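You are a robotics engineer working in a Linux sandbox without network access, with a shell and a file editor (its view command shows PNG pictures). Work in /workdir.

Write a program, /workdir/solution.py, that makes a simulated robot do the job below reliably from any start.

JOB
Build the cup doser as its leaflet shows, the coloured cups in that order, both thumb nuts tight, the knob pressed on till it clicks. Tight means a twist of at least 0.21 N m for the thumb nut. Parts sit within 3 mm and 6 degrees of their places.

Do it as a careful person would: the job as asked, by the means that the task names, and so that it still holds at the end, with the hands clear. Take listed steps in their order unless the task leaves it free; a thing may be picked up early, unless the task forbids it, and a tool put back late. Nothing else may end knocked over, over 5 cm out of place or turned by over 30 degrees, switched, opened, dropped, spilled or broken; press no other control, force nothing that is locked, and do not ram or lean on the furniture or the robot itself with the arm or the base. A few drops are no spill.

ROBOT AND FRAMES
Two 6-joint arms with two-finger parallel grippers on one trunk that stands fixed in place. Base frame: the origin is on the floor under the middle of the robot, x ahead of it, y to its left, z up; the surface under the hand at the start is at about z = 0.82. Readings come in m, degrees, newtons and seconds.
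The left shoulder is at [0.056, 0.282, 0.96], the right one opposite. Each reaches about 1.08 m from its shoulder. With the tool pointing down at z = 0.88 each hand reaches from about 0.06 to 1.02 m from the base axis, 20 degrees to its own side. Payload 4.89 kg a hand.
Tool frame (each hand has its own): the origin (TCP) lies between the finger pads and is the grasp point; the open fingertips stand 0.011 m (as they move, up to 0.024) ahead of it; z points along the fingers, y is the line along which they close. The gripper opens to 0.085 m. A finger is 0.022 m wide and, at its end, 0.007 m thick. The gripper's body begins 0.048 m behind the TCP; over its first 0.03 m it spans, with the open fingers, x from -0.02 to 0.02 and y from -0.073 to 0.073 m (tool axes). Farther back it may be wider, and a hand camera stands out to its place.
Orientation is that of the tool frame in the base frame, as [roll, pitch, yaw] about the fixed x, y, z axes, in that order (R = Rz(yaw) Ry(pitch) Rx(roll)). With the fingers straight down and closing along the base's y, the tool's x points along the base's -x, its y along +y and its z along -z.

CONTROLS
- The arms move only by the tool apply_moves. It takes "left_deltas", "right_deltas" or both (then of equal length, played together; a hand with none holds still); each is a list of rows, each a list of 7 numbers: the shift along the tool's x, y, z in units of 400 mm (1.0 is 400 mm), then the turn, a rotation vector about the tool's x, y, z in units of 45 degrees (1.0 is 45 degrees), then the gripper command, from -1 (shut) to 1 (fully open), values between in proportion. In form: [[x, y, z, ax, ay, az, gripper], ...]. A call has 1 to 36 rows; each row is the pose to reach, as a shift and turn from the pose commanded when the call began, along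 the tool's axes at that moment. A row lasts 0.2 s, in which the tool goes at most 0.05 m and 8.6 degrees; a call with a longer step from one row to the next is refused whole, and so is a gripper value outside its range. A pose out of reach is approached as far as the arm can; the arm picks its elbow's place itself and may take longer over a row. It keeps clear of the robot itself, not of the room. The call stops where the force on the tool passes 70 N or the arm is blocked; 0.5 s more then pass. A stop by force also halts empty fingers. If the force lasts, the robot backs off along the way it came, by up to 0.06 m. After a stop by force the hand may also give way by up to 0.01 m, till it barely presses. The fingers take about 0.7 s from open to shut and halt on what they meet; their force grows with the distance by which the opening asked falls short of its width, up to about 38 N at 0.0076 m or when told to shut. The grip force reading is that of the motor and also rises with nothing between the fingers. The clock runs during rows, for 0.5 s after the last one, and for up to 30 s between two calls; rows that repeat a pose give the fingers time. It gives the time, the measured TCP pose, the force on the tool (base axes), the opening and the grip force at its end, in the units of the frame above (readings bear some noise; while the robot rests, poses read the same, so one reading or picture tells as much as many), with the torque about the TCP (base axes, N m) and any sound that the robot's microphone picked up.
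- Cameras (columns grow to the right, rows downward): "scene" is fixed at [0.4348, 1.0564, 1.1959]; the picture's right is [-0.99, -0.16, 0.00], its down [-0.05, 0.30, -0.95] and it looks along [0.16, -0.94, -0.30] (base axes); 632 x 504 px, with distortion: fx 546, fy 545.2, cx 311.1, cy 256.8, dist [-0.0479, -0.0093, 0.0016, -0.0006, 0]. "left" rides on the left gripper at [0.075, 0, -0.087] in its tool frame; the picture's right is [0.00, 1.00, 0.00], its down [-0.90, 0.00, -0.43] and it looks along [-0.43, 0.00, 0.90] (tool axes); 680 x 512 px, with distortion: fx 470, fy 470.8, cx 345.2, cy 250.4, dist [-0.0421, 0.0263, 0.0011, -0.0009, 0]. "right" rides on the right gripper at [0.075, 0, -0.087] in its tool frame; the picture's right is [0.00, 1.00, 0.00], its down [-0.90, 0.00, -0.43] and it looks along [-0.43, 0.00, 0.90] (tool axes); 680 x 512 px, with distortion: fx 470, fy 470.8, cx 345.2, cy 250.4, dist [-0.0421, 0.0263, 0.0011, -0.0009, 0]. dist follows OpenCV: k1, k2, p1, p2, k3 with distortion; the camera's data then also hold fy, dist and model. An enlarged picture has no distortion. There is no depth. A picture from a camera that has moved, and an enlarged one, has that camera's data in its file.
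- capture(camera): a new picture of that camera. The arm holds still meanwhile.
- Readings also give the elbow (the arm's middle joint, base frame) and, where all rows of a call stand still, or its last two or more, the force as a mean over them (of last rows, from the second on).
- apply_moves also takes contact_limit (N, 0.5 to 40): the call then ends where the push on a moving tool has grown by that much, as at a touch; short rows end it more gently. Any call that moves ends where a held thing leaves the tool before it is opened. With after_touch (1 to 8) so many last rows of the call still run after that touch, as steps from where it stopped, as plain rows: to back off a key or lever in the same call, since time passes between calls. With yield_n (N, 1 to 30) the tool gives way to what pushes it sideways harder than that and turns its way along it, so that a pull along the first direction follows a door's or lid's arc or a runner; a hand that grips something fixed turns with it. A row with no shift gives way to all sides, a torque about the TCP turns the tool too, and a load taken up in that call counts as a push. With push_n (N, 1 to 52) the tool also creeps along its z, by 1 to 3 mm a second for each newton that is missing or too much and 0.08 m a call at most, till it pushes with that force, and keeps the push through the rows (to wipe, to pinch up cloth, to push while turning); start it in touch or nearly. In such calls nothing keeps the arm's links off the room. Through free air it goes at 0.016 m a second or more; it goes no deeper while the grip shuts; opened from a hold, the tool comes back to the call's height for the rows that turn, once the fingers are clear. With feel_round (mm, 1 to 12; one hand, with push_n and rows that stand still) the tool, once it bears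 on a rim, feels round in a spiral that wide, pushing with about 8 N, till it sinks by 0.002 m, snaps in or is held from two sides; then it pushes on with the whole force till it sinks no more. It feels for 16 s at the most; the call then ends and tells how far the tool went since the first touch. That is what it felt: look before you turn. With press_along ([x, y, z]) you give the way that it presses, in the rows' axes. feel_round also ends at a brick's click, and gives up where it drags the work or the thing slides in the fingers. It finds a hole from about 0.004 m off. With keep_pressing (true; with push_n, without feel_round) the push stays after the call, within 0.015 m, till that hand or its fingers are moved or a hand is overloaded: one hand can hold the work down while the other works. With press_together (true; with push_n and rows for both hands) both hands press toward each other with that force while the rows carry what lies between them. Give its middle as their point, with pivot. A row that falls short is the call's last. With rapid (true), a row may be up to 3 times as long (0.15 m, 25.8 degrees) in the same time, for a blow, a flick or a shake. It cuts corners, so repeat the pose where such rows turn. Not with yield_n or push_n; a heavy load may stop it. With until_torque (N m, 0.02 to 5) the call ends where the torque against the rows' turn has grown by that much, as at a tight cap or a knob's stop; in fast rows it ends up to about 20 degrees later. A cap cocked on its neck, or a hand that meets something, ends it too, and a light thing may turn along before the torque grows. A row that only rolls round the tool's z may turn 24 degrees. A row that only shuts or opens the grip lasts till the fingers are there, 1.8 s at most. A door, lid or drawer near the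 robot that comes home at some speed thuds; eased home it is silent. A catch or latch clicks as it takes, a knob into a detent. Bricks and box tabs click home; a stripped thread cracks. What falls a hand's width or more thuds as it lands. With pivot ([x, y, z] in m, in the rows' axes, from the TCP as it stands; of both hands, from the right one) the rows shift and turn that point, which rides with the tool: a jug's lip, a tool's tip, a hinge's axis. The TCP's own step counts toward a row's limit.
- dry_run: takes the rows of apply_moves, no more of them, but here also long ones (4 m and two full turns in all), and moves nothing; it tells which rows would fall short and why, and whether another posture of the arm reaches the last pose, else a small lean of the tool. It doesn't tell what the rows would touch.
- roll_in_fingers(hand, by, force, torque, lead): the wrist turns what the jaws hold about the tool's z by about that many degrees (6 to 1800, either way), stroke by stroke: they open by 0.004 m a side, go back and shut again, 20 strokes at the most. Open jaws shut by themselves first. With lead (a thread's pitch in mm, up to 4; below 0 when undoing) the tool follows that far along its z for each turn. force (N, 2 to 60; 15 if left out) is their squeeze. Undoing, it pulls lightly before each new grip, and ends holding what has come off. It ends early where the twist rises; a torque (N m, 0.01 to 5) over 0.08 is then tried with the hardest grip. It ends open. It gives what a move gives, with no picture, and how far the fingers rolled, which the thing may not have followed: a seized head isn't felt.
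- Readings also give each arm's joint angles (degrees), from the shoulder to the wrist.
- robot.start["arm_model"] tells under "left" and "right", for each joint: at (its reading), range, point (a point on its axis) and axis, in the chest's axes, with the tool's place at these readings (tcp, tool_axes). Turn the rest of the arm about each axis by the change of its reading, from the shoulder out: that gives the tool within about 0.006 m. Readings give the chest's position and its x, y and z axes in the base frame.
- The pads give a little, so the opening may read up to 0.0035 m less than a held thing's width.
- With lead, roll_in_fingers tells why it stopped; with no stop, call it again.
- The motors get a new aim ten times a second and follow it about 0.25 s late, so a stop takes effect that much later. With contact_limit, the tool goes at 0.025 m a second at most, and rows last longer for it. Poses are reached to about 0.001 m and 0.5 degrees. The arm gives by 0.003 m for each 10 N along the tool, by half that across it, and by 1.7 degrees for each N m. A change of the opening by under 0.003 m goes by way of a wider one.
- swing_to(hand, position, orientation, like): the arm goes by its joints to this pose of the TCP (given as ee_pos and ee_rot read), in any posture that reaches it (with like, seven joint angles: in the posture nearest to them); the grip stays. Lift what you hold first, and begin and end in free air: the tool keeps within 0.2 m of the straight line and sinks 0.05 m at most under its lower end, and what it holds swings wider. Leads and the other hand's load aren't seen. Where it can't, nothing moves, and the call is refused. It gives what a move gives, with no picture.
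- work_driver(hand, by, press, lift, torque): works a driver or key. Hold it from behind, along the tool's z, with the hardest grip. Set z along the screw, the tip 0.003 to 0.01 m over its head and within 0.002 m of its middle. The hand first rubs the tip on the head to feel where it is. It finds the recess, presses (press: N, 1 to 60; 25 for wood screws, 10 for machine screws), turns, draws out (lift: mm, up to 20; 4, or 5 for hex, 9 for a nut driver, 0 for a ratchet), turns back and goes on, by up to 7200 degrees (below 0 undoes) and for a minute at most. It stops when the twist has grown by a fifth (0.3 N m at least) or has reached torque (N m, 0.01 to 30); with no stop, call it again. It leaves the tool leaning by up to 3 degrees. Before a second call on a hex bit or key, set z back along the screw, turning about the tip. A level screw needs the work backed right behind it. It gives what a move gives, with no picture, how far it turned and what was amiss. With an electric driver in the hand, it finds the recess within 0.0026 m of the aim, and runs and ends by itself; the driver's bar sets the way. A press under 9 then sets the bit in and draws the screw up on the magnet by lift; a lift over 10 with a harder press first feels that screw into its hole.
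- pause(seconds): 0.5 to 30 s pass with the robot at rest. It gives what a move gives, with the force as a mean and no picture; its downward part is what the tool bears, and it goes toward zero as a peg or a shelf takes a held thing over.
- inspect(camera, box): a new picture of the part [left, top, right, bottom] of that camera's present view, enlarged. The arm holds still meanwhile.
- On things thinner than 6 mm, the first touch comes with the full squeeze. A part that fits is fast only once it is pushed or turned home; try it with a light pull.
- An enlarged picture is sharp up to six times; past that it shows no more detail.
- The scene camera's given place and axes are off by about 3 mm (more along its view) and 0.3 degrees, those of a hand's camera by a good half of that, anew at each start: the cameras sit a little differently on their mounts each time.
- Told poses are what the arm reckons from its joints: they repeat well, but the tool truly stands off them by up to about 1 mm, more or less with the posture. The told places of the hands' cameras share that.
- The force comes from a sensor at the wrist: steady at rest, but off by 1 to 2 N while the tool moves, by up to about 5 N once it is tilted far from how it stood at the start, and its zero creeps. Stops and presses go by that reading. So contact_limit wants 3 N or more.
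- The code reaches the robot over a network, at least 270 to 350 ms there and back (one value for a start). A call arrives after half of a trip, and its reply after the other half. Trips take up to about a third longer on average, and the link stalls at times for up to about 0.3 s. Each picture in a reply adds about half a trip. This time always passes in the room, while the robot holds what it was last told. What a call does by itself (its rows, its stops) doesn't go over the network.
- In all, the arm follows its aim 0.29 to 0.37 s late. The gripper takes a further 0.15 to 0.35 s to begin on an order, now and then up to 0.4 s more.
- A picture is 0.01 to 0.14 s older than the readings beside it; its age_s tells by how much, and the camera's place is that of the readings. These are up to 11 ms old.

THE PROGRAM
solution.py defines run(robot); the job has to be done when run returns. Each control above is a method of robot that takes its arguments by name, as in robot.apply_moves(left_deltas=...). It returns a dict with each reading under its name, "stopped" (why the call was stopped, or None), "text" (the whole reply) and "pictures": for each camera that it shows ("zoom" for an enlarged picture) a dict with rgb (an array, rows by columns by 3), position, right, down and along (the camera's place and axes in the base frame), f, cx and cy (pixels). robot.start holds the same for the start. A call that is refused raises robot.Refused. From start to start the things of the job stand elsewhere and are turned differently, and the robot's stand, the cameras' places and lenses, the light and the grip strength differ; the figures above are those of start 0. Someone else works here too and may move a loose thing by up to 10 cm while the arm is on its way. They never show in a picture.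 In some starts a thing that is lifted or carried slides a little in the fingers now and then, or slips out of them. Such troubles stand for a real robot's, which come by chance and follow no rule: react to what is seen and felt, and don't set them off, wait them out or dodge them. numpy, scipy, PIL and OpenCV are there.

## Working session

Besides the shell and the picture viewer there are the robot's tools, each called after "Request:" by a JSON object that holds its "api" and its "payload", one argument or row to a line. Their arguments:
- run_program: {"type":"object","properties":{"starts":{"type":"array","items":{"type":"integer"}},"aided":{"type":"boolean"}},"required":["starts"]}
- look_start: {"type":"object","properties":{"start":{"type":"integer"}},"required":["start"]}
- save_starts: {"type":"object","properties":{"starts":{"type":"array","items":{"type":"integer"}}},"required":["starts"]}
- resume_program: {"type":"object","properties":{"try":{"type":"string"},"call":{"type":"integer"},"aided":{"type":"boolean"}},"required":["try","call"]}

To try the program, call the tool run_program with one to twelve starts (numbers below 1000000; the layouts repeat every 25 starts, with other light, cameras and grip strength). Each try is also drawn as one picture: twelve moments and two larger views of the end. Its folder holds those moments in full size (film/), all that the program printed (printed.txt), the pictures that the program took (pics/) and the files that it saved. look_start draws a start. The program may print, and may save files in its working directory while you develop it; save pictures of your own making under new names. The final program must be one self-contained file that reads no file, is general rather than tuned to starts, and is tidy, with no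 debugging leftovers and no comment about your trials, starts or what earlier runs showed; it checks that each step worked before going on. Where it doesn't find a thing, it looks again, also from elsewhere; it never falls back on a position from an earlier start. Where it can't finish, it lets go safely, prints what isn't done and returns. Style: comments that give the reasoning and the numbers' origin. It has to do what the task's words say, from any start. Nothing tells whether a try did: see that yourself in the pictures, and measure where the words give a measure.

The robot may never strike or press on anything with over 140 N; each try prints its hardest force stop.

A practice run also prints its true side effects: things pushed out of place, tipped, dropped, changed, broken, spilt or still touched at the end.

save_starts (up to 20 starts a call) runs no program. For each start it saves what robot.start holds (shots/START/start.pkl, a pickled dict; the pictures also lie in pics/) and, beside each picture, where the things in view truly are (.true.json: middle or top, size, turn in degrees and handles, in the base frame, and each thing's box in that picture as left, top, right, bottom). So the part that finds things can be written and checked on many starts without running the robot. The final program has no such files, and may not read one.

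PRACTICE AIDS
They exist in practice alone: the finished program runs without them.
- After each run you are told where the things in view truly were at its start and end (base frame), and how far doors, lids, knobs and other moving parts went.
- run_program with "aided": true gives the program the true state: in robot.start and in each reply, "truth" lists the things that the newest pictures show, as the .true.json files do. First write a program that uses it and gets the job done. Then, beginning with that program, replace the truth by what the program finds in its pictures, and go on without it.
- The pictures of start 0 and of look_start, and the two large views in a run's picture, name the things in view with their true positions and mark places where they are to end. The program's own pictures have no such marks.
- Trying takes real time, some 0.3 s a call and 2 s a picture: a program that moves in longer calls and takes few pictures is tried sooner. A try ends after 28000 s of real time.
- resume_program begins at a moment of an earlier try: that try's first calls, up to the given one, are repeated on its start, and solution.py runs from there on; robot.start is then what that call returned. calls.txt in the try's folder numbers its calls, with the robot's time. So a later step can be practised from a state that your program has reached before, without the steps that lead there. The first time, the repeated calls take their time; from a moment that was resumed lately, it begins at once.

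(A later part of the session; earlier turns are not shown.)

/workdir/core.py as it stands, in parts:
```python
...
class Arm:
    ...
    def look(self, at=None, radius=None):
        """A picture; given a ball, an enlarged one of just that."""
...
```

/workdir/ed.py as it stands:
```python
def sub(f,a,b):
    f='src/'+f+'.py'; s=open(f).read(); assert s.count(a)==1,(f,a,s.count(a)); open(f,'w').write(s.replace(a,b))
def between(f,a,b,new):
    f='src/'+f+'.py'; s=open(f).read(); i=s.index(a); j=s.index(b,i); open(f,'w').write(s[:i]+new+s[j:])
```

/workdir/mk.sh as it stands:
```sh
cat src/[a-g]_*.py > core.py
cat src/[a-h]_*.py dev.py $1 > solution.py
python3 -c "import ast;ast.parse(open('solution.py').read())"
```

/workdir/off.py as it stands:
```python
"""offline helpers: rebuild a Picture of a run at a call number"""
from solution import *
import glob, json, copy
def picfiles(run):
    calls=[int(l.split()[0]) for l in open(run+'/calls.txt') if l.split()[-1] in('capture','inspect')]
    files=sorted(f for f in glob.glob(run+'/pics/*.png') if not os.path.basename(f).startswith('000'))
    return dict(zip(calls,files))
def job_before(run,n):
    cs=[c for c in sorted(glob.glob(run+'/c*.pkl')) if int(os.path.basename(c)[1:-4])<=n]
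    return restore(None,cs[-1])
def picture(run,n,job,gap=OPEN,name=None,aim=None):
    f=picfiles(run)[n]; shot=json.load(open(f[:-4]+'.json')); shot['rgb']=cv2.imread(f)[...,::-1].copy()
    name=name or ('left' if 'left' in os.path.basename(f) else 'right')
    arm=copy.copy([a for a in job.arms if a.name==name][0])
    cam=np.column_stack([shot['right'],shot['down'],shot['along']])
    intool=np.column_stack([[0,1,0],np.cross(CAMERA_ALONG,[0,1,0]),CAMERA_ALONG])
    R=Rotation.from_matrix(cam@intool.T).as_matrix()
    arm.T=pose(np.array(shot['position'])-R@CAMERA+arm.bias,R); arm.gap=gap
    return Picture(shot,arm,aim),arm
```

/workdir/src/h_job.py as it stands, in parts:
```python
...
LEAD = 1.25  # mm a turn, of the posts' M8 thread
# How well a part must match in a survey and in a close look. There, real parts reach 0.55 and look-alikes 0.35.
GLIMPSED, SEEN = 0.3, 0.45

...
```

```bash
cd /workdir && cat > /tmp/e8.py <<'E'
from ed import *
sub('h_job',"# How well a part must match in a survey and in a close look. There, real parts reach 0.55 and look-alikes 0.35.\n",
"# How well a part must match. Close by, real parts score over 0.55 and look-alikes up to 0.35; a survey\n# gives only leads, which may score less.\n")
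E
PYTHONPATH=. python3 /tmp/e8.py && sh mk.sh m8.py && cat t6.py | head -30
```

```text
from off import *
import pickle
s=pickle.load(open(glob.glob('shots/*/start.pkl')[0],'rb'))
m=s['arm_model']['right']; print('range',m['range'],'at',m['at'])
for p,a in zip(m['point'],m['axis']): print(np.round(p,3),np.round(a,2))
print(m['tcp'],m['tool_axes'])
job=restore(None,'runs/019_start90/c187.pkl'); R=job.arms[1]
easy,elbow,outer,knuckle,wrist=[x[0] for x in Arm.links(R,R.T[None])]
print(easy,elbow.round(3),outer.round(3),knuckle.round(3),wrist.round(3))
def seg(p,a,b):
    t=np.clip((p-a)@(b-a)/((b-a)@(b-a)),0,1); return np.linalg.norm(p-a-t*(b-a))
for ball in HAND_BALLS:
    p=carry(R.T,ball[:3]); print((ball/MM).round(),'wrist1 %.0f forearm %.0f'%((seg(p,outer,knuckle)-ball[3])/MM,(seg(p,outer,elbow)-ball[3])/MM))
```

Request:
{"api": "run_program", "payload": {
  "starts": [125,127,130,131,136,137,138,139,140,141,142,144],
  "aided": true
}}

```text
start 125: the program ran to its end; ended at 1245 s after 447 calls; force stops 0; side effects: none; picture: runs/028_start125/film.png
truly, at the start (base frame, m): brass collar middle [0.549, 0.547, 0.839], turned -142.0 degrees; cup wheel middle [0.696, 0.415, 0.845], turned -90.0 degrees; green dose cup middle [0.626, -0.109, 0.85], turned -90.0 degrees; yellow dose cup middle [0.728, -0.28, 0.84], turned -93.0 degrees; red dose cup middle [0.555, -0.158, 0.85], turned 176.0 degrees; green dose cup middle [0.562, -0.079, 0.85], turned 101.0 degrees; yellow dose cup middle [0.687, -0.165, 0.85], turned 177.0 degrees; red dose cup middle [0.798, -0.103, 0.834], turned 91.0 degrees; blue bridge middle [0.746, 0.19, 0.846], turned -90.0 degrees; feed throat middle [0.825, -0.012, 0.852], turned 90.0 degrees; black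 spacer middle [0.832, 0.443, 0.846], turned 77.0 degrees; black spacer middle [0.574, 0.442, 0.855], turned -62.0 degrees; thumb nut middle [0.679, -0.101, 0.838], turned 13.0 degrees; thumb nut middle [0.57, 0.002, 0.838], turned 83.0 degrees; doser base middle [0.62, 0.19, 0.875], turned -90.0 degrees; doser kit board middle [0.658, 0.19, 0.835], turned -90.0 degrees
truly, at the end (base frame, m): cup wheel middle [0.62, 0.19, 0.879], turned -90.0 degrees; green dose cup middle [0.62, 0.142, 0.866], turned -129.0 degrees; yellow dose cup middle [0.661, 0.166, 0.866], turned -95.0 degrees; red dose cup middle [0.579, 0.165, 0.866], turned 180.0 degrees; green dose cup middle [0.62, 0.238, 0.866], turned 60.0 degrees; yellow dose cup middle [0.579, 0.214, 0.866], turned 176.0 degrees; red dose cup middle [0.661, 0.213, 0.866], turned 174.0 degrees; blue bridge middle [0.621, 0.19, 0.901], turned -90.0 degrees; feed throat middle [0.825, -0.012, 0.852], turned 90.0 degrees; black spacer middle [0.62, 0.085, 0.871], turned 75.0 degrees; thumb nut middle [0.679, -0.101, 0.838], turned 13.0 degrees; thumb nut middle [0.164, 0.003, 0.054], turned 24.0 degrees; spindle knob middle [0.836, 0.489, 0.831], turned 39.0 degrees; check scale tare button middle [0.549, -0.635, 0.839], slid to -0.0 (shut 0.0, open 0.002)
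truly, parts that move: reset button slides from 0 (shut) to 4 (open) mm: -0 at the start, -0 to -0 on the way, -0 at the end; gauge plunger slides from 0 (shut) to 45 (open) mm: -0 at the start, -0 to -0 on the way, -0 at the end; check scale tare button slides from 0 (shut) to 2 (open) mm: -0 at the start, -0 to -0 on the way, -0 at the end
[75] Trying again: the wheel slipped out of the fingers
[164] Trying again: the fingers did not close on the green cup as they should
[353] Trying again: the thumb nut slipped out of the fingers
[365] Trying again: the thumb nut has moved
[372] Trying again: the thumb nut has moved
[379] Trying again: the thumb nut has moved
[389] Trying again: the fingers did not close on the thumb nut as they should
[397] Trying again: the thumb nut has moved
[405] Trying again: the thumb nut has moved
[413] Trying again: the thumb nut has moved
[421] Trying again: the thumb nut has moved
[428] Trying again: the thumb nut has moved
[438] Trying again: the fingers did not close on the thumb nut as they should
[445] Trying again: the thumb nut has moved
[445] Stopped: the thumb nut could not be put in ['thumb nut', 'thumb nut', 'knob', 'feed throat']

start 127: the program ran to its end; ended at 491 s after 170 calls; force stops 0; side effects: none; picture: runs/028_start127/film.png
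truly, at the start (base frame, m): brass collar middle [0.633, 0.53, 0.835], turned 27.0 degrees; cup wheel middle [0.669, 0.352, 0.845], turned 9.0 degrees; green dose cup middle [0.772, -0.292, 0.85], turned 16.0 degrees; yellow dose cup middle [0.802, 0.073, 0.84], turned 6.0 degrees; red dose cup middle [0.583, -0.149, 0.85], turned -167.0 degrees; green dose cup middle [0.814, 0.001, 0.84], turned -168.0 degrees; yellow dose cup middle [0.798, -0.065, 0.84], turned 6.0 degrees; red dose cup middle [0.596, -0.33, 0.85], turned 46.0 degrees; blue bridge middle [0.746, 0.09, 0.846], turned -90.0 degrees; feed throat middle [0.746, -0.366, 0.852], turned -89.0 degrees; black spacer middle [0.679, 0.5, 0.855], turned -70.0 degrees; black spacer middle [0.585, 0.499, 0.855], turned -103.0 degrees; thumb nut middle [0.589, -0.09, 0.838], turned -163.0 degrees; thumb nut middle [0.68, -0.237, 0.838], turned 58.0 degrees; spindle knob middle [0.807, 0.313, 0.831], turned -34.0 degrees; doser base middle [0.62, 0.09, 0.875], turned -90.0 degrees
truly, at the end (base frame, m): cup wheel middle [0.62, 0.09, 0.879], turned 30.0 degrees; green dose cup middle [0.709, 0.026, 0.848], turned -105.0 degrees; yellow dose cup middle [0.733, -0.176, 0.85], turned 3.0 degrees; blue bridge middle [0.746, 0.09, 0.846], turned -90.0 degrees; feed throat middle [0.746, -0.366, 0.852], turned -89.0 degrees; black spacer middle [0.679, 0.5, 0.855], turned -70.0 degrees; thumb nut middle [0.68, -0.237, 0.838], turned 58.0 degrees
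truly, parts that move: reset button slides from 0 (shut) to 4 (open) mm: -0 at the start, -0 to -0 on the way, -0 at the end; gauge plunger slides from 0 (shut) to 45 (open) mm: -0 at the start, -0 to -0 on the way, -0 at the end
[118] Trying again: the green cup slipped out of the fingers
[168] Stopped: there is no room to grip the green cup ['green cup', 'yellow cup', 'red cup', 'green cup', 'yellow cup', 'spacer', 'spacer', 'bridge', 'thumb nut', 'thumb nut', 'knob', 'feed throat']

start 130: the program ran to its end; ended at 2161 s after 706 calls; force stops 0; side effects: none; picture: runs/028_start130/film.png
truly, at the start (base frame, m): brass collar middle [0.637, 0.381, 0.839], turned -72.0 degrees; cup wheel middle [0.746, 0.315, 0.845], turned -90.0 degrees; green dose cup middle [0.642, -0.339, 0.85], turned -131.0 degrees; yellow dose cup middle [0.787, -0.262, 0.85], turned 125.0 degrees; red dose cup middle [0.864, 0.172, 0.84], turned 77.0 degrees; green dose cup middle [0.714, -0.161, 0.85], turned -133.0 degrees; yellow dose cup middle [0.729, -0.24, 0.85], turned 53.0 degrees; red dose cup middle [0.87, -0.047, 0.84], turned -12.0 degrees; blue bridge middle [0.796, 0.09, 0.846], turned -90.0 degrees; feed throat middle [0.878, -0.168, 0.852], turned -71.0 degrees; black spacer middle [0.849, 0.329, 0.846], turned 163.0 degrees; black spacer middle [0.846, 0.407, 0.846], turned -151.0 degrees; thumb nut middle [0.66, -0.168, 0.838], turned 104.0 degrees; thumb nut middle [0.761, -0.09, 0.838], turned -81.0 degrees; spindle knob middle [0.604, 0.289, 0.841], turned -149.0 degrees; doser base middle [0.67, 0.09, 0.875], turned -90.0 degrees
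truly, at the end (base frame, m): cup wheel middle [0.67, 0.089, 0.879], turned -90.0 degrees; green dose cup middle [0.67, 0.041, 0.866], turned 167.0 degrees; yellow dose cup middle [0.712, 0.065, 0.866], turned 128.0 degrees; red dose cup middle [0.712, 0.114, 0.866], turned 78.0 degrees; yellow dose cup middle [0.629, 0.113, 0.866], turned 53.0 degrees; red dose cup middle [0.629, 0.066, 0.866], turned -9.0 degrees; blue bridge middle [0.67, 0.09, 0.901], turned -90.0 degrees; feed throat middle [0.757, -0.006, 0.861], turned 133.0 degrees; thumb nut middle [0.67, -0.016, 0.913], turned 45.0 degrees; thumb nut middle [0.67, 0.194, 0.913], turned -96.0 degrees; spindle knob middle [0.67, 0.089, 0.917], turned 119.0 degrees
truly, parts that move: reset button slides from 0 (shut) to 4 (open) mm: -0 at the start, -0 to -0 on the way, -0 at the end; gauge plunger slides from 0 (shut) to 45 (open) mm: -0 at the start, -0 to -0 on the way, -0 at the end; cycle button slides from 0 (shut) to 4 (open) mm: -0 at the start, -0 to -0 on the way, -0 at the end; emergency stop button slides from 0 (shut) to 8 (open) mm: 0 at the start, 0 to 0 on the way, 0 at the end; outfeed guard slides from 0 (shut) to 380 (open) mm: 0 at the start, 0 to 0 on the way, 0 at the end; check scale tare button slides from 0 (shut) to 2 (open) mm: -0 at the start, -0 to -0 on the way, -0 at the end
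[77] Trying again: the wheel slipped out of the fingers
[194] Trying again: the green cup slipped out of the fingers
[211] Trying again: the green cup slipped out of the fingers
[296] Trying again: the spacer slipped out of the fingers
[409] Trying again: the thumb nut slipped out of the fingers
[484] Trying again: the knob slipped out of the fingers
[528] Trying again: the feed throat slipped out of the fingers
[705] Stopped: the feed throat is not to be found ['feed throat']

start 131: the program ran to its end; ended at 2042 s after 660 calls; force stops 0; side effects: none; picture: runs/028_start131/film.png
truly, at the start (base frame, m): brass collar middle [0.9, 0.428, 0.829], turned 24.0 degrees; cup wheel middle [0.796, 0.315, 0.845], turned -90.0 degrees; green dose cup middle [0.765, -0.078, 0.85], turned 136.0 degrees; yellow dose cup middle [0.676, -0.209, 0.85], turned -9.0 degrees; red dose cup middle [0.751, -0.359, 0.84], turned 135.0 degrees; green dose cup middle [0.854, -0.101, 0.85], turned 95.0 degrees; yellow dose cup middle [0.906, 0.002, 0.84], turned -42.0 degrees; red dose cup middle [0.849, -0.185, 0.85], turned -87.0 degrees; blue bridge middle [0.846, 0.09, 0.846], turned -90.0 degrees; feed throat middle [0.781, -0.249, 0.862], turned 6.0 degrees; black spacer middle [0.757, 0.418, 0.855], turned 135.0 degrees; black spacer middle [0.7, 0.471, 0.855], turned 179.0 degrees; thumb nut middle [0.898, -0.149, 0.828], turned 107.0 degrees; thumb nut middle [0.875, -0.271, 0.838], turned 120.0 degrees; spindle knob middle [0.829, 0.509, 0.841], turned -174.0 degrees; doser base middle [0.72, 0.09, 0.875], turned -90.0 degrees
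truly, at the end (base frame, m): cup wheel middle [0.72, 0.09, 0.879], turned -91.0 degrees; green dose cup middle [0.72, 0.138, 0.866], turned 110.0 degrees; yellow dose cup middle [0.761, 0.066, 0.866], turned -10.0 degrees; red dose cup middle [0.679, 0.066, 0.866], turned 133.0 degrees; green dose cup middle [0.72, 0.042, 0.866], turned 71.0 degrees; yellow dose cup middle [0.679, 0.114, 0.866], turned 72.0 degrees; red dose cup middle [0.762, 0.114, 0.866], turned -84.0 degrees; blue bridge middle [0.72, 0.089, 0.901], turned -90.0 degrees; feed throat middle [0.72, 0.051, 0.93], turned 20.0 degrees; black spacer middle [0.72, 0.195, 0.871], turned 138.0 degrees; black spacer middle [0.72, -0.015, 0.871], turned -179.0 degrees; thumb nut middle [0.72, 0.195, 0.913], turned 41.0 degrees; thumb nut middle [0.72, -0.015, 0.913], turned 95.0 degrees; spindle knob middle [0.72, 0.09, 0.917], turned -107.0 degrees
truly, parts that move: reset button slides from 0 (shut) to 4 (open) mm: -0 at the start, -0 to -0 on the way, -0 at the end; outfeed guard slides from 0 (shut) to 380 (open) mm: 0 at the start, 0 to 0 on the way, 0 at the end; cycle button slides from 0 (shut) to 4 (open) mm: -0 at the start, -0 to -0 on the way, -0 at the end; gauge plunger slides from 0 (shut) to 45 (open) mm: -0 at the start, -0 to -0 on the way, -0 at the end; fill button slides from 0 (shut) to 4 (open) mm: -0 at the start, -0 to -0 on the way, -0 at the end
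[55] Trying again: the collar slipped out of the fingers
[149] Trying again: the yellow cup has moved
[209] Trying again: the green cup slipped out of the fingers
[316] Trying again: the bridge slipped out of the fingers
[334] Trying again: the thumb nut slipped out of the fingers
[461] Trying again: the knob slipped out of the fingers
[501] Trying again: the feed throat slipped out of the fingers
[659] Stopped: the feed throat is not to be found ['feed throat']

start 136: the program ran to its end; ended at 2217 s after 723 calls; force stops 0; side effects: cd throat on the floor; picture: runs/028_start136/film.png
truly, at the start (base frame, m): brass collar middle [0.814, 0.478, 0.835], turned -148.0 degrees; cup wheel middle [0.746, 0.265, 0.845], turned -90.0 degrees; green dose cup middle [0.86, -0.326, 0.834], turned 83.0 degrees; yellow dose cup middle [0.801, -0.413, 0.84], turned -128.0 degrees; red dose cup middle [0.784, -0.272, 0.85], turned -93.0 degrees; green dose cup middle [0.86, -0.006, 0.84], turned 166.0 degrees; yellow dose cup middle [0.806, -0.145, 0.85], turned 102.0 degrees; red dose cup middle [0.729, -0.148, 0.85], turned 88.0 degrees; blue bridge middle [0.796, 0.04, 0.846], turned -90.0 degrees; feed throat middle [0.64, -0.131, 0.862], turned -178.0 degrees; black spacer middle [0.728, 0.495, 0.846], turned -32.0 degrees; black spacer middle [0.64, 0.46, 0.855], turned 163.0 degrees; thumb nut middle [0.606, -0.283, 0.838], turned -164.0 degrees; thumb nut middle [0.724, -0.426, 0.828], turned 91.0 degrees; spindle knob middle [0.697, 0.419, 0.841], turned 38.0 degrees; doser base middle [0.67, 0.04, 0.875], turned -90.0 degrees
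truly, at the end (base frame, m): cup wheel middle [0.67, 0.04, 0.879], turned -89.0 degrees; green dose cup middle [0.67, -0.008, 0.866], turned 152.0 degrees; yellow dose cup middle [0.711, 0.016, 0.866], turned -125.0 degrees; red dose cup middle [0.628, 0.016, 0.866], turned -92.0 degrees; green dose cup middle [0.669, 0.088, 0.866], turned 137.0 degrees; yellow dose cup middle [0.629, 0.064, 0.866], turned 104.0 degrees; red dose cup middle [0.711, 0.064, 0.866], turned 85.0 degrees; blue bridge middle [0.67, 0.04, 0.901], turned -90.0 degrees; feed throat middle [0.54, -0.309, 0.021], turned -55.0 degrees; black spacer middle [0.67, -0.065, 0.871], turned -33.0 degrees; black spacer middle [0.671, 0.145, 0.871], turned 140.0 degrees; thumb nut middle [0.67, 0.145, 0.913], turned 173.0 degrees; thumb nut middle [0.67, -0.065, 0.913], turned 125.0 degrees; spindle knob middle [0.67, 0.04, 0.917], turned 37.0 degrees
truly, parts that move: reset button slides from 0 (shut) to 4 (open) mm: -0 at the start, -0 to -0 on the way, -0 at the end; outfeed guard slides from 0 (shut) to 380 (open) mm: 0 at the start, 0 to 0 on the way, 0 at the end; gauge plunger slides from 0 (shut) to 45 (open) mm: -0 at the start, -0 to -0 on the way, -0 at the end; cycle button slides from 0 (shut) to 4 (open) mm: -0 at the start, -0 to -0 on the way, -0 at the end; emergency stop button slides from 0 (shut) to 8 (open) mm: 0 at the start, 0 to 0 on the way, 0 at the end; fill button slides from 0 (shut) to 4 (open) mm: -0 at the start, -0 to -0 on the way, -0 at the end; dose dial turns from 0 (shut) to 90 (open) degrees: 0 at the start, 0 to 0 on the way, 0 at the end; head up button slides from 0 (shut) to 4 (open) mm: -0 at the start, -0 to -0 on the way, -0 at the end
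[77] Trying again: the wheel slipped out of the fingers
[193] Trying again: the green cup slipped out of the fingers
[273] Trying again: the spacer slipped out of the fingers
[289] Trying again: the spacer slipped out of the fingers
[342] Trying again: the spacer does not go in
[381] Trying again: the spacer slipped out of the fingers
[594] Trying again: the feed throat slipped out of the fingers
[722] Stopped: the feed throat is not to be found ['feed throat']

start 137: the program ran to its end; ended at 1653 s after 538 calls; force stops 0; side effects: none; picture: runs/028_start137/film.png
truly, at the start (base frame, m): brass collar middle [0.507, 0.346, 0.839], turned 93.0 degrees; cup wheel middle [0.646, 0.315, 0.845], turned -90.0 degrees; green dose cup middle [0.522, -0.225, 0.85], turned 98.0 degrees; yellow dose cup middle [0.592, -0.162, 0.85], turned -90.0 degrees; red dose cup middle [0.641, -0.225, 0.85], turned -4.0 degrees; green dose cup middle [0.544, -0.383, 0.834], turned 161.0 degrees; yellow dose cup middle [0.768, -0.165, 0.84], turned 163.0 degrees; red dose cup middle [0.756, -0.237, 0.84], turned 118.0 degrees; blue bridge middle [0.696, 0.09, 0.846], turned -90.0 degrees; feed throat middle [0.712, -0.351, 0.852], turned 87.0 degrees; black spacer middle [0.513, 0.514, 0.855], turned 10.0 degrees; black spacer middle [0.738, 0.528, 0.846], turned -92.0 degrees; thumb nut middle [0.601, -0.375, 0.828], turned -53.0 degrees; thumb nut middle [0.574, -0.099, 0.838], turned -44.0 degrees; spindle knob middle [0.753, 0.426, 0.831], turned -75.0 degrees; doser base middle [0.57, 0.09, 0.875], turned -90.0 degrees
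truly, at the end (base frame, m): cup wheel middle [0.57, 0.09, 0.879], turned -89.0 degrees; green dose cup middle [0.57, 0.138, 0.866], turned 61.0 degrees; yellow dose cup middle [0.528, 0.114, 0.866], turned -86.0 degrees; red dose cup middle [0.612, 0.115, 0.866], turned 0.0 degrees; green dose cup middle [0.57, 0.043, 0.866], turned 129.0 degrees; yellow dose cup middle [0.612, 0.067, 0.866], turned 164.0 degrees; red dose cup middle [0.529, 0.066, 0.866], turned -92.0 degrees; blue bridge middle [0.569, 0.089, 0.901], turned -90.0 degrees; feed throat middle [0.569, 0.041, 0.921], turned -32.0 degrees; black spacer middle [0.571, 0.195, 0.871], turned 11.0 degrees; black spacer middle [0.57, -0.015, 0.871], turned -144.0 degrees; thumb nut middle [0.57, -0.015, 0.913], turned -128.0 degrees; thumb nut middle [0.57, 0.195, 0.913], turned -31.0 degrees; spindle knob middle [0.57, 0.09, 0.917], turned -60.0 degrees; check scale tare button middle [0.499, -0.735, 0.839], slid to -0.0 (shut 0.0, open 0.002)
truly, parts that move: reset button slides from 0 (shut) to 4 (open) mm: -0 at the start, -0 to -0 on the way, -0 at the end; outfeed guard slides from 0 (shut) to 380 (open) mm: 0 at the start, 0 to 0 on the way, 0 at the end; gauge plunger slides from 0 (shut) to 45 (open) mm: -0 at the start, -0 to -0 on the way, -0 at the end; cycle button slides from 0 (shut) to 4 (open) mm: -0 at the start, -0 to -0 on the way, -0 at the end; emergency stop button slides from 0 (shut) to 8 (open) mm: 0 at the start, 0 to 0 on the way, 0 at the end; check scale tare button slides from 0 (shut) to 2 (open) mm: -0 at the start, -0 to -0 on the way, -0 at the end
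[57] Trying again: the collar slipped out of the fingers
[176] Trying again: the red cup slipped out of the fingers
[295] Trying again: the spacer slipped out of the fingers
[482] Trying again: the knob slipped out of the fingers
[505] Trying again: the feed throat slipped out of the fingers
[537] Done.

start 138: the program ran to its end; ended at 1629 s after 523 calls; force stops 0; side effects: none; picture: runs/028_start138/film.png
truly, at the start (base frame, m): brass collar middle [0.789, 0.517, 0.834], turned -1.0 degrees; cup wheel middle [0.696, 0.415, 0.845], turned -90.0 degrees; green dose cup middle [0.653, 0.013, 0.85], turned -115.0 degrees; yellow dose cup middle [0.687, -0.229, 0.85], turned 136.0 degrees; red dose cup middle [0.591, -0.078, 0.85], turned 171.0 degrees; green dose cup middle [0.663, -0.082, 0.85], turned 142.0 degrees; yellow dose cup middle [0.557, -0.221, 0.85], turned -67.0 degrees; red dose cup middle [0.8, 0.041, 0.84], turned -79.0 degrees; blue bridge middle [0.746, 0.19, 0.846], turned -90.0 degrees; feed throat middle [0.758, -0.205, 0.862], turned -19.0 degrees; black spacer middle [0.609, 0.586, 0.855], turned -121.0 degrees; black spacer middle [0.82, 0.354, 0.846], turned -8.0 degrees; thumb nut middle [0.597, -0.136, 0.838], turned 73.0 degrees; thumb nut middle [0.784, -0.078, 0.833], turned 101.0 degrees; spindle knob middle [0.554, 0.404, 0.841], turned 55.0 degrees; doser base middle [0.62, 0.19, 0.875], turned -90.0 degrees
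truly, at the end (base frame, m): cup wheel middle [0.62, 0.19, 0.879], turned -90.0 degrees; green dose cup middle [0.619, 0.238, 0.866], turned -133.0 degrees; yellow dose cup middle [0.661, 0.167, 0.866], turned 137.0 degrees; red dose cup middle [0.578, 0.166, 0.866], turned 113.0 degrees; green dose cup middle [0.619, 0.142, 0.866], turned 103.0 degrees; yellow dose cup middle [0.578, 0.214, 0.866], turned -67.0 degrees; red dose cup middle [0.661, 0.214, 0.866], turned -82.0 degrees; blue bridge middle [0.62, 0.189, 0.901], turned -90.0 degrees; feed throat middle [0.62, 0.141, 0.921], turned -13.0 degrees; black spacer middle [0.62, 0.085, 0.871], turned 18.0 degrees; black spacer middle [0.621, 0.295, 0.871], turned -11.0 degrees; thumb nut middle [0.62, 0.085, 0.913], turned 50.0 degrees; thumb nut middle [0.62, 0.295, 0.913], turned 85.0 degrees; spindle knob middle [0.62, 0.19, 0.917], turned 53.0 degrees; check scale tare button middle [0.549, -0.635, 0.839], slid to -0.0 (shut 0.0, open 0.002)
truly, parts that move: reset button slides from 0 (shut) to 4 (open) mm: -0 at the start, -0 to -0 on the way, -0 at the end; outfeed guard slides from 0 (shut) to 380 (open) mm: 0 at the start, 0 to 0 on the way, 0 at the end; emergency stop button slides from 0 (shut) to 8 (open) mm: 0 at the start, 0 to 0 on the way, 0 at the end; gauge plunger slides from 0 (shut) to 45 (open) mm: -0 at the start, -0 to -0 on the way, -0 at the end; check scale tare button slides from 0 (shut) to 2 (open) mm: -0 at the start, -0 to -0 on the way, -0 at the end
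[156] Trying again: the red cup slipped out of the fingers
[277] Trying again: the spacer slipped out of the fingers
[334] Trying again: the bridge slipped out of the fingers
[457] Trying again: the knob slipped out of the fingers
[491] Trying again: the feed throat slipped out of the fingers
[522] Done.

start 139: the program ran to its end; ended at 1407 s after 520 calls; force stops 0; side effects: none; picture: runs/028_start139/film.png
truly, at the start (base frame, m): brass collar middle [0.599, 0.473, 0.839], turned -101.0 degrees; cup wheel middle [0.797, 0.431, 0.845], turned 162.0 degrees; green dose cup middle [0.617, -0.131, 0.85], turned 162.0 degrees; yellow dose cup middle [0.734, -0.123, 0.85], turned 122.0 degrees; red dose cup middle [0.619, -0.257, 0.84], turned -141.0 degrees; green dose cup middle [0.732, -0.185, 0.85], turned 42.0 degrees; yellow dose cup middle [0.844, -0.146, 0.84], turned 170.0 degrees; red dose cup middle [0.753, -0.253, 0.84], turned -63.0 degrees; blue bridge middle [0.796, 0.19, 0.846], turned -90.0 degrees; feed throat middle [0.838, -0.225, 0.852], turned 32.0 degrees; black spacer middle [0.661, 0.548, 0.855], turned -105.0 degrees; black spacer middle [0.793, 0.656, 0.83], turned -177.0 degrees; thumb nut middle [0.684, -0.264, 0.828], turned 98.0 degrees; thumb nut middle [0.64, 0.017, 0.838], turned -32.0 degrees; spindle knob middle [0.682, 0.588, 0.841], turned 85.0 degrees; doser base middle [0.67, 0.19, 0.875], turned -90.0 degrees
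truly, at the end (base frame, m): cup wheel middle [0.67, 0.19, 0.879], turned 151.0 degrees; yellow dose cup middle [0.628, 0.214, 0.866], turned 126.0 degrees; red dose cup middle [0.629, 0.166, 0.866], turned -89.0 degrees; green dose cup middle [0.671, 0.141, 0.866], turned 68.0 degrees; yellow dose cup middle [0.712, 0.167, 0.866], turned 121.0 degrees; red dose cup middle [0.711, 0.214, 0.866], turned -72.0 degrees; blue bridge middle [0.67, 0.19, 0.901], turned -90.0 degrees; feed throat middle [0.838, -0.225, 0.852], turned 32.0 degrees; black spacer middle [0.67, 0.085, 0.871], turned 122.0 degrees; thumb nut middle [0.684, -0.264, 0.828], turned 98.0 degrees; thumb nut middle [0.653, 0.141, 0.913], turned -47.0 degrees; spindle knob middle [0.682, 0.588, 0.841], turned 85.0 degrees
truly, parts that move: reset button slides from 0 (shut) to 4 (open) mm: -0 at the start, -0 to -0 on the way, -0 at the end; gauge plunger slides from 0 (shut) to 45 (open) mm: -0 at the start, -0 to -0 on the way, -0 at the end; cycle button slides from 0 (shut) to 4 (open) mm: -0 at the start, -0 to -0 on the way, -0 at the end
[73] Trying again: the wheel slipped out of the fingers
[129] Trying again: the fingers did not close on the green cup as they should
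[192] Trying again: the red cup slipped out of the fingers
[249] Trying again: the green cup slipped out of the fingers
[387] Trying again: the bridge slipped out of the fingers
[426] Trying again: the thumb nut slipped out of the fingers
[441] Trying again: the fingers did not close on the thumb nut as they should
[448] Trying again: the thumb nut has moved
[458] Trying again: the fingers did not close on the thumb nut as they should
[465] Trying again: the thumb nut has moved
[475] Trying again: the fingers did not close on the thumb nut as they should
[482] Trying again: the thumb nut has moved
[489] Trying again: the thumb nut has moved
[496] Trying again: the thumb nut has moved
[503] Trying again: the thumb nut has moved
[513] Trying again: the fingers did not close on the thumb nut as they should
[519] Trying again: no free way for the left hand
[519] Stopped: the thumb nut could not be put in ['thumb nut', 'thumb nut', 'knob', 'feed throat']

start 140: the program ran to its end; ended at 1835 s after 618 calls; force stops 0; side effects: none; picture: runs/028_start140/film.png
truly, at the start (base frame, m): brass collar middle [0.632, 0.426, 0.839], turned -61.0 degrees; cup wheel middle [0.746, 0.315, 0.845], turned -90.0 degrees; green dose cup middle [0.615, -0.321, 0.85], turned -33.0 degrees; yellow dose cup middle [0.877, -0.086, 0.84], turned 7.0 degrees; red dose cup middle [0.838, -0.203, 0.84], turned -54.0 degrees; green dose cup middle [0.598, -0.144, 0.85], turned 3.0 degrees; yellow dose cup middle [0.733, -0.375, 0.84], turned -56.0 degrees; red dose cup middle [0.781, -0.223, 0.85], turned 155.0 degrees; blue bridge middle [0.796, 0.09, 0.846], turned -90.0 degrees; feed throat middle [0.712, -0.152, 0.862], turned 133.0 degrees; black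 spacer middle [0.863, 0.498, 0.846], turned 121.0 degrees; black spacer middle [0.71, 0.545, 0.846], turned -134.0 degrees; thumb nut middle [0.841, -0.063, 0.834], turned -87.0 degrees; thumb nut middle [0.614, -0.265, 0.838], turned -95.0 degrees; spindle knob middle [0.87, 0.416, 0.831], turned -45.0 degrees; doser base middle [0.67, 0.09, 0.875], turned -90.0 degrees
truly, at the end (base frame, m): cup wheel middle [0.67, 0.09, 0.879], turned -90.0 degrees; green dose cup middle [0.67, 0.042, 0.866], turned -71.0 degrees; yellow dose cup middle [0.628, 0.114, 0.866], turned 22.0 degrees; red dose cup middle [0.712, 0.113, 0.866], turned -49.0 degrees; green dose cup middle [0.67, 0.137, 0.866], turned -34.0 degrees; yellow dose cup middle [0.711, 0.065, 0.866], turned -57.0 degrees; red dose cup middle [0.629, 0.067, 0.866], turned 154.0 degrees; blue bridge middle [0.67, 0.09, 0.901], turned -90.0 degrees; feed throat middle [0.687, -0.055, 0.857], turned 178.0 degrees; black spacer middle [0.67, -0.015, 0.871], turned 126.0 degrees; black spacer middle [0.671, 0.195, 0.871], turned -135.0 degrees; thumb nut middle [0.67, 0.195, 0.913], turned -2.0 degrees; thumb nut middle [0.67, -0.015, 0.913], turned -166.0 degrees; spindle knob middle [0.67, 0.09, 0.917], turned -179.0 degrees
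truly, parts that move: reset button slides from 0 (shut) to 4 (open) mm: -0 at the start, -0 to -0 on the way, -0 at the end; gauge plunger slides from 0 (shut) to 45 (open) mm: -0 at the start, -0 to -0 on the way, -0 at the end; outfeed guard slides from 0 (shut) to 380 (open) mm: 0 at the start, 0 to 0 on the way, 0 at the end
[263] Trying again: the bridge slipped out of the fingers
[385] Trying again: the thumb nut slipped out of the fingers
[451] Trying again: the knob slipped out of the fingers
[491] Trying again: the feed throat slipped out of the fingers
[617] Stopped: the feed throat is not to be found ['feed throat']

start 141: the program ran to its end; ended at 902 s after 319 calls; force stops 0; side effects: none; picture: runs/028_start141/film.png
truly, at the start (base frame, m): brass collar middle [0.53, 0.355, 0.839], turned -90.0 degrees; cup wheel middle [0.646, 0.365, 0.845], turned -90.0 degrees; green dose cup middle [0.725, -0.087, 0.85], turned -146.0 degrees; yellow dose cup middle [0.758, 0.13, 0.84], turned -144.0 degrees; red dose cup middle [0.753, 0.046, 0.84], turned -15.0 degrees; green dose cup middle [0.537, -0.104, 0.85], turned 100.0 degrees; yellow dose cup middle [0.594, -0.313, 0.84], turned -2.0 degrees; red dose cup middle [0.628, -0.046, 0.85], turned -112.0 degrees; blue bridge middle [0.696, 0.14, 0.846], turned -90.0 degrees; feed throat middle [0.679, -0.194, 0.862], turned -24.0 degrees; black spacer middle [0.651, 0.592, 0.846], turned 80.0 degrees; black spacer middle [0.626, 0.489, 0.855], turned 17.0 degrees; thumb nut middle [0.536, -0.301, 0.83], turned 93.0 degrees; thumb nut middle [0.601, -0.171, 0.838], turned -23.0 degrees; spindle knob middle [0.74, 0.479, 0.831], turned -169.0 degrees; gauge plunger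 middle [0.8, -0.4, 1.096], slid to -0.0 (shut 0.0, open 0.045)
truly, at the end (base frame, m): cup wheel middle [0.57, 0.14, 0.879], turned -90.0 degrees; green dose cup middle [0.725, -0.087, 0.85], turned -146.0 degrees; yellow dose cup middle [0.758, 0.13, 0.84], turned -144.0 degrees; red dose cup middle [0.611, 0.164, 0.866], turned -14.0 degrees; green dose cup middle [0.538, 0.171, 0.884], turned 139.0 degrees; yellow dose cup middle [0.594, -0.313, 0.84], turned -2.0 degrees; red dose cup middle [0.628, -0.046, 0.85], turned -112.0 degrees; blue bridge middle [0.696, 0.14, 0.846], turned -90.0 degrees; feed throat middle [0.679, -0.194, 0.862], turned -24.0 degrees; black spacer middle [0.651, 0.592, 0.846], turned 80.0 degrees; black spacer middle [0.626, 0.489, 0.855], turned 17.0 degrees; thumb nut middle [0.536, -0.301, 0.83], turned 93.0 degrees; thumb nut middle [0.601, -0.171, 0.838], turned -23.0 degrees; spindle knob middle [0.74, 0.479, 0.831], turned -169.0 degrees; check scale tare button middle [0.499, -0.685, 0.839], slid to -0.0 (shut 0.0, open 0.002)
truly, parts that move: gauge plunger slides from 0 (shut) to 45 (open) mm: -0 at the start, -0 to -0 on the way, -0 at the end; reset button slides from 0 (shut) to 4 (open) mm: -0 at the start, -0 to -0 on the way, -0 at the end; cycle button slides from 0 (shut) to 4 (open) mm: -0 at the start, -0 to -0 on the way, -0 at the end; outfeed guard slides from 0 (shut) to 380 (open) mm: 0 at the start, 0 to 0 on the way, 0 at the end; check scale tare button slides from 0 (shut) to 2 (open) mm: -0 at the start, -0 to -0 on the way, -0 at the end
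[57] Trying again: the collar slipped out of the fingers
[136] Trying again: the green cup slipped out of the fingers
[318] Stopped: the green cup is not to be found ['green cup', 'yellow cup', 'red cup', 'green cup', 'yellow cup', 'spacer', 'spacer', 'bridge', 'thumb nut', 'thumb nut', 'knob', 'feed throat']

start 142: the program ran to its end; ended at 1486 s after 492 calls; force stops 0; side effects: none; picture: runs/028_start142/film.png
truly, at the start (base frame, m): brass collar middle [0.856, 0.309, 0.829], turned -8.0 degrees; cup wheel middle [0.744, 0.388, 0.845], turned 175.0 degrees; green dose cup middle [0.729, -0.243, 0.85], turned -74.0 degrees; yellow dose cup middle [0.824, -0.317, 0.85], turned -176.0 degrees; red dose cup middle [0.721, -0.119, 0.85], turned -100.0 degrees; green dose cup middle [0.634, -0.069, 0.85], turned -175.0 degrees; yellow dose cup middle [0.871, -0.126, 0.834], turned 81.0 degrees; red dose cup middle [0.629, -0.258, 0.85], turned -12.0 degrees; blue bridge middle [0.796, 0.09, 0.846], turned -90.0 degrees; feed throat middle [0.71, -0.335, 0.862], turned 106.0 degrees; black spacer middle [0.599, 0.481, 0.855], turned -174.0 degrees; black spacer middle [0.609, 0.392, 0.855], turned 49.0 degrees; thumb nut middle [0.643, -0.369, 0.828], turned 119.0 degrees; thumb nut middle [0.847, -0.268, 0.828], turned -18.0 degrees; spindle knob middle [0.848, 0.161, 0.831], turned 29.0 degrees; doser base middle [0.67, 0.09, 0.875], turned -90.0 degrees
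truly, at the end (base frame, m): cup wheel middle [0.67, 0.09, 0.879], turned 150.0 degrees; green dose cup middle [0.67, 0.041, 0.866], turned -111.0 degrees; yellow dose cup middle [0.712, 0.065, 0.866], turned 179.0 degrees; red dose cup middle [0.711, 0.113, 0.866], turned -97.0 degrees; yellow dose cup middle [0.628, 0.114, 0.866], turned -145.0 degrees; red dose cup middle [0.629, 0.066, 0.866], turned -15.0 degrees; blue bridge middle [0.67, 0.09, 0.901], turned -90.0 degrees; feed throat middle [0.71, -0.335, 0.862], turned 106.0 degrees; black spacer middle [0.67, -0.015, 0.871], turned -173.0 degrees; black spacer middle [0.67, 0.194, 0.871], turned 47.0 degrees; thumb nut middle [0.67, -0.015, 0.913], turned 22.0 degrees; thumb nut middle [0.67, 0.195, 0.913], turned -43.0 degrees; spindle knob middle [0.76, 0.07, 0.843], turned -26.0 degrees
truly, parts that move: reset button slides from 0 (shut) to 4 (open) mm: -0 at the start, -0 to -0 on the way, -0 at the end; gauge plunger slides from 0 (shut) to 45 (open) mm: -0 at the start, -0 to -0 on the way, -0 at the end
[57] Trying again: the collar slipped out of the fingers
[479] Trying again: the knob slipped out of the fingers
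[490] Stopped: there is no room to grip the knob ['knob', 'feed throat']

start 144: the program ran to its end; ended at 2274 s after 755 calls; force stops 0; side effects: none; picture: runs/028_start144/film.png
truly, at the start (base frame, m): brass collar middle [0.724, 0.473, 0.839], turned -150.0 degrees; cup wheel middle [0.746, 0.365, 0.845], turned -90.0 degrees; green dose cup middle [0.611, -0.035, 0.85], turned -63.0 degrees; yellow dose cup middle [0.762, -0.163, 0.85], turned -149.0 degrees; red dose cup middle [0.823, -0.037, 0.85], turned 18.0 degrees; green dose cup middle [0.758, -0.268, 0.85], turned 70.0 degrees; yellow dose cup middle [0.887, -0.08, 0.84], turned -55.0 degrees; red dose cup middle [0.848, -0.205, 0.834], turned -102.0 degrees; blue bridge middle [0.796, 0.14, 0.846], turned -90.0 degrees; feed throat middle [0.672, -0.303, 0.852], turned -10.0 degrees; black spacer middle [0.641, 0.562, 0.855], turned 56.0 degrees; black spacer middle [0.87, 0.281, 0.846], turned 102.0 degrees; thumb nut middle [0.627, -0.166, 0.838], turned 44.0 degrees; thumb nut middle [0.76, -0.02, 0.838], turned -88.0 degrees; spindle knob middle [0.634, 0.445, 0.841], turned 60.0 degrees; doser base middle [0.67, 0.14, 0.875], turned -90.0 degrees
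truly, at the end (base frame, m): cup wheel middle [0.67, 0.139, 0.879], turned -151.0 degrees; green dose cup middle [0.671, 0.187, 0.866], turned -98.0 degrees; yellow dose cup middle [0.628, 0.164, 0.866], turned -146.0 degrees; red dose cup middle [0.711, 0.163, 0.866], turned 17.0 degrees; green dose cup middle [0.668, 0.091, 0.866], turned 30.0 degrees; yellow dose cup middle [0.711, 0.115, 0.866], turned -52.0 degrees; red dose cup middle [0.628, 0.117, 0.866], turned 85.0 degrees; blue bridge middle [0.67, 0.139, 0.901], turned -90.0 degrees; feed throat middle [0.67, 0.101, 0.93], turned -5.0 degrees; black spacer middle [0.669, 0.034, 0.871], turned 56.0 degrees; black spacer middle [0.67, 0.244, 0.871], turned 105.0 degrees; thumb nut middle [0.669, 0.035, 0.913], turned -89.0 degrees; thumb nut middle [0.67, 0.245, 0.913], turned -104.0 degrees; spindle knob middle [0.67, 0.14, 0.917], turned 15.0 degrees
truly, parts that move: reset button slides from 0 (shut) to 4 (open) mm: -0 at the start, -0 to -0 on the way, -0 at the end; gauge plunger slides from 0 (shut) to 45 (open) mm: -0 at the start, -0 to -0 on the way, -0 at the end; outfeed guard slides from 0 (shut) to 380 (open) mm: 0 at the start, 0 to 0 on the way, 0 at the end; cycle button slides from 0 (shut) to 4 (open) mm: -0 at the start, -0 to -0 on the way, -0 at the end
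[75] Trying again: the wheel slipped out of the fingers
[426] Trying again: the thumb nut slipped out of the fingers
[556] Trying again: the knob slipped out of the fingers
[594] Trying again: the feed throat slipped out of the fingers
[754] Stopped: the feed throat is not to be found ['feed throat']
```

```bash
cd /workdir && ls && wc -l src/*.py && cat mk.sh mkfinal.py && cat m7.py m8.py
```

```text
core.py
dev.py
ds.py
ed.py
lib0.py
log.txt
m1.py
m2.py
m3.py
m4.py
m5.py
m6.py
m7.py
m8.py
m9.py
mk.sh
mkfinal.py
mont.py
off.py
p1.py
p2.py
p3.py
pics
runs
shots
solution.py
src
src_v1
src_v2
src_v3
src_v4
src_v5
st.py
start0
t1.py
t10.py
t11.py
t12.py
t13.py
t2.py
t3.py
t4.py
t5.py
t6.py
t7.py
t8.py
t9.py
t_close.py
t_mem.py
t_plan.py
t_plan2.py
t_survey.py
t_sus.py
t_th.py
t_th2.py
t_v.py
tab.py
tp.py
v
vis0.py
  105 src/a_head.py
  221 src/b_shapes.py
  260 src/c_vision.py
  168 src/d_arm.py
   94 src/e_bench.py
  217 src/f_find.py
  234 src/g_plan.py
  627 src/h_job.py
   15 src/i_run.py
 1941 total
cat src/[a-g]_*.py > core.py
cat src/[a-h]_*.py dev.py $1 > solution.py
python3 -c "import ast;ast.parse(open('solution.py').read())"
import glob,re,ast
s=''.join(open(f).read() for f in sorted(glob.glob('src/[a-i]_*.py')))
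s=re.sub(r'(?m)^ *(log|show|checkpoint)\(.*\n','',s)
ast.parse(s); open('solution.py','w').write(s)
print(len(s.splitlines()),'lines; long:',[(i+1,len(l)) for i,l in enumerate(s.splitlines()) if len(l)>120])
# dev only: go on from the checkpoint of an earlier try that matches this moment
def run(robot):
    import glob
    def miss(f):
        st=pickle.load(open(f,'rb'))
        return sum(np.linalg.norm(a['T'][:3,3]-a['bias']-robot.start[a['name']+'_ee_pos']) for a in st['arms'])
    f=min(glob.glob('/workdir/runs/%s*/c*.pkl'%FROM),key=lambda f:(round(miss(f),4),-int(f[-7:-4]))); print(f,miss(f))
    job=restore(robot,f)
    for a in job.arms: a.note(robot.start)
    job.todo=job.todo[:LIMIT]
    try:
        for panel in PANELS:
            for step in panel:
                if step in job.todo: checkpoint(job,step.kind.name); job.install(step,panel)
        print('ok')
    except Trouble as t: print('Stopped:',t)
    job.withdraw()
FROM,LIMIT='019',2
# dev only: drop parts on purpose, to exercise recovery
def run(robot):
    ROBOT[0]=Counting(robot); rng=np.random.default_rng(int(abs(robot.start['left_ee_pos'][0]*1e4+robot.start['right_ee_pos'][1]*1e5))+int(robot.start['pictures']['left']['rgb'].sum()%1000))
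    P={'wheel':.4,'bridge':.5,'thumb nut':.45,'feed throat':.7,'knob':.6,'collar':.4,'spacer':.3}
    fate={}; play=Arm.play
    def truth(name):
        r=ROBOT[0].capture(camera='scene')
        key={'wheel':'cup wheel','bridge':'blue bridge'}.get(name,name.replace(' cup',' dose cup'))
        for t in r.get('truth',[]):
            if key in str(t.get('name')): log('TRUTH',{k:v for k,v in t.items() if k not in('box','size','handles')})
    def hook(arm,rows,**o):
        part=arm.load
        if part and not o and len(rows)>9:
            if id(part) not in fate: fate[id(part)]=rng.random()<P.get(part.shape.name,.12)
            if fate[id(part)]:
                fate[id(part)]=False; k=int(rng.integers(3,min(len(rows),20)))
                arm.opening=arm.gap+0.012; g=2*arm.opening/OPEN-1
                rows=rows[:k]+[rows[k-1][:6]+[g]]*6+[rows[k-1]]*4; arm.opening=0
                try: return play(arm,rows[:36])
                finally:
                    if arm.load: 
                        try: arm.grip(0)
                        finally: log('DROP',part.shape.name,k,(carry(inverse(JOB.bench.base.T),arm.T[:3,3])/MM).round()); truth(part.shape.name)
                    else: log('DROP',part.shape.name,k,(carry(inverse(JOB.bench.base.T),arm.T[:3,3])/MM).round()); truth(part.shape.name)
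        return play(arm,rows,**o)
    Arm.play=hook
    global JOB; JOB=Job(ROBOT[0]); finish(JOB,True)
```

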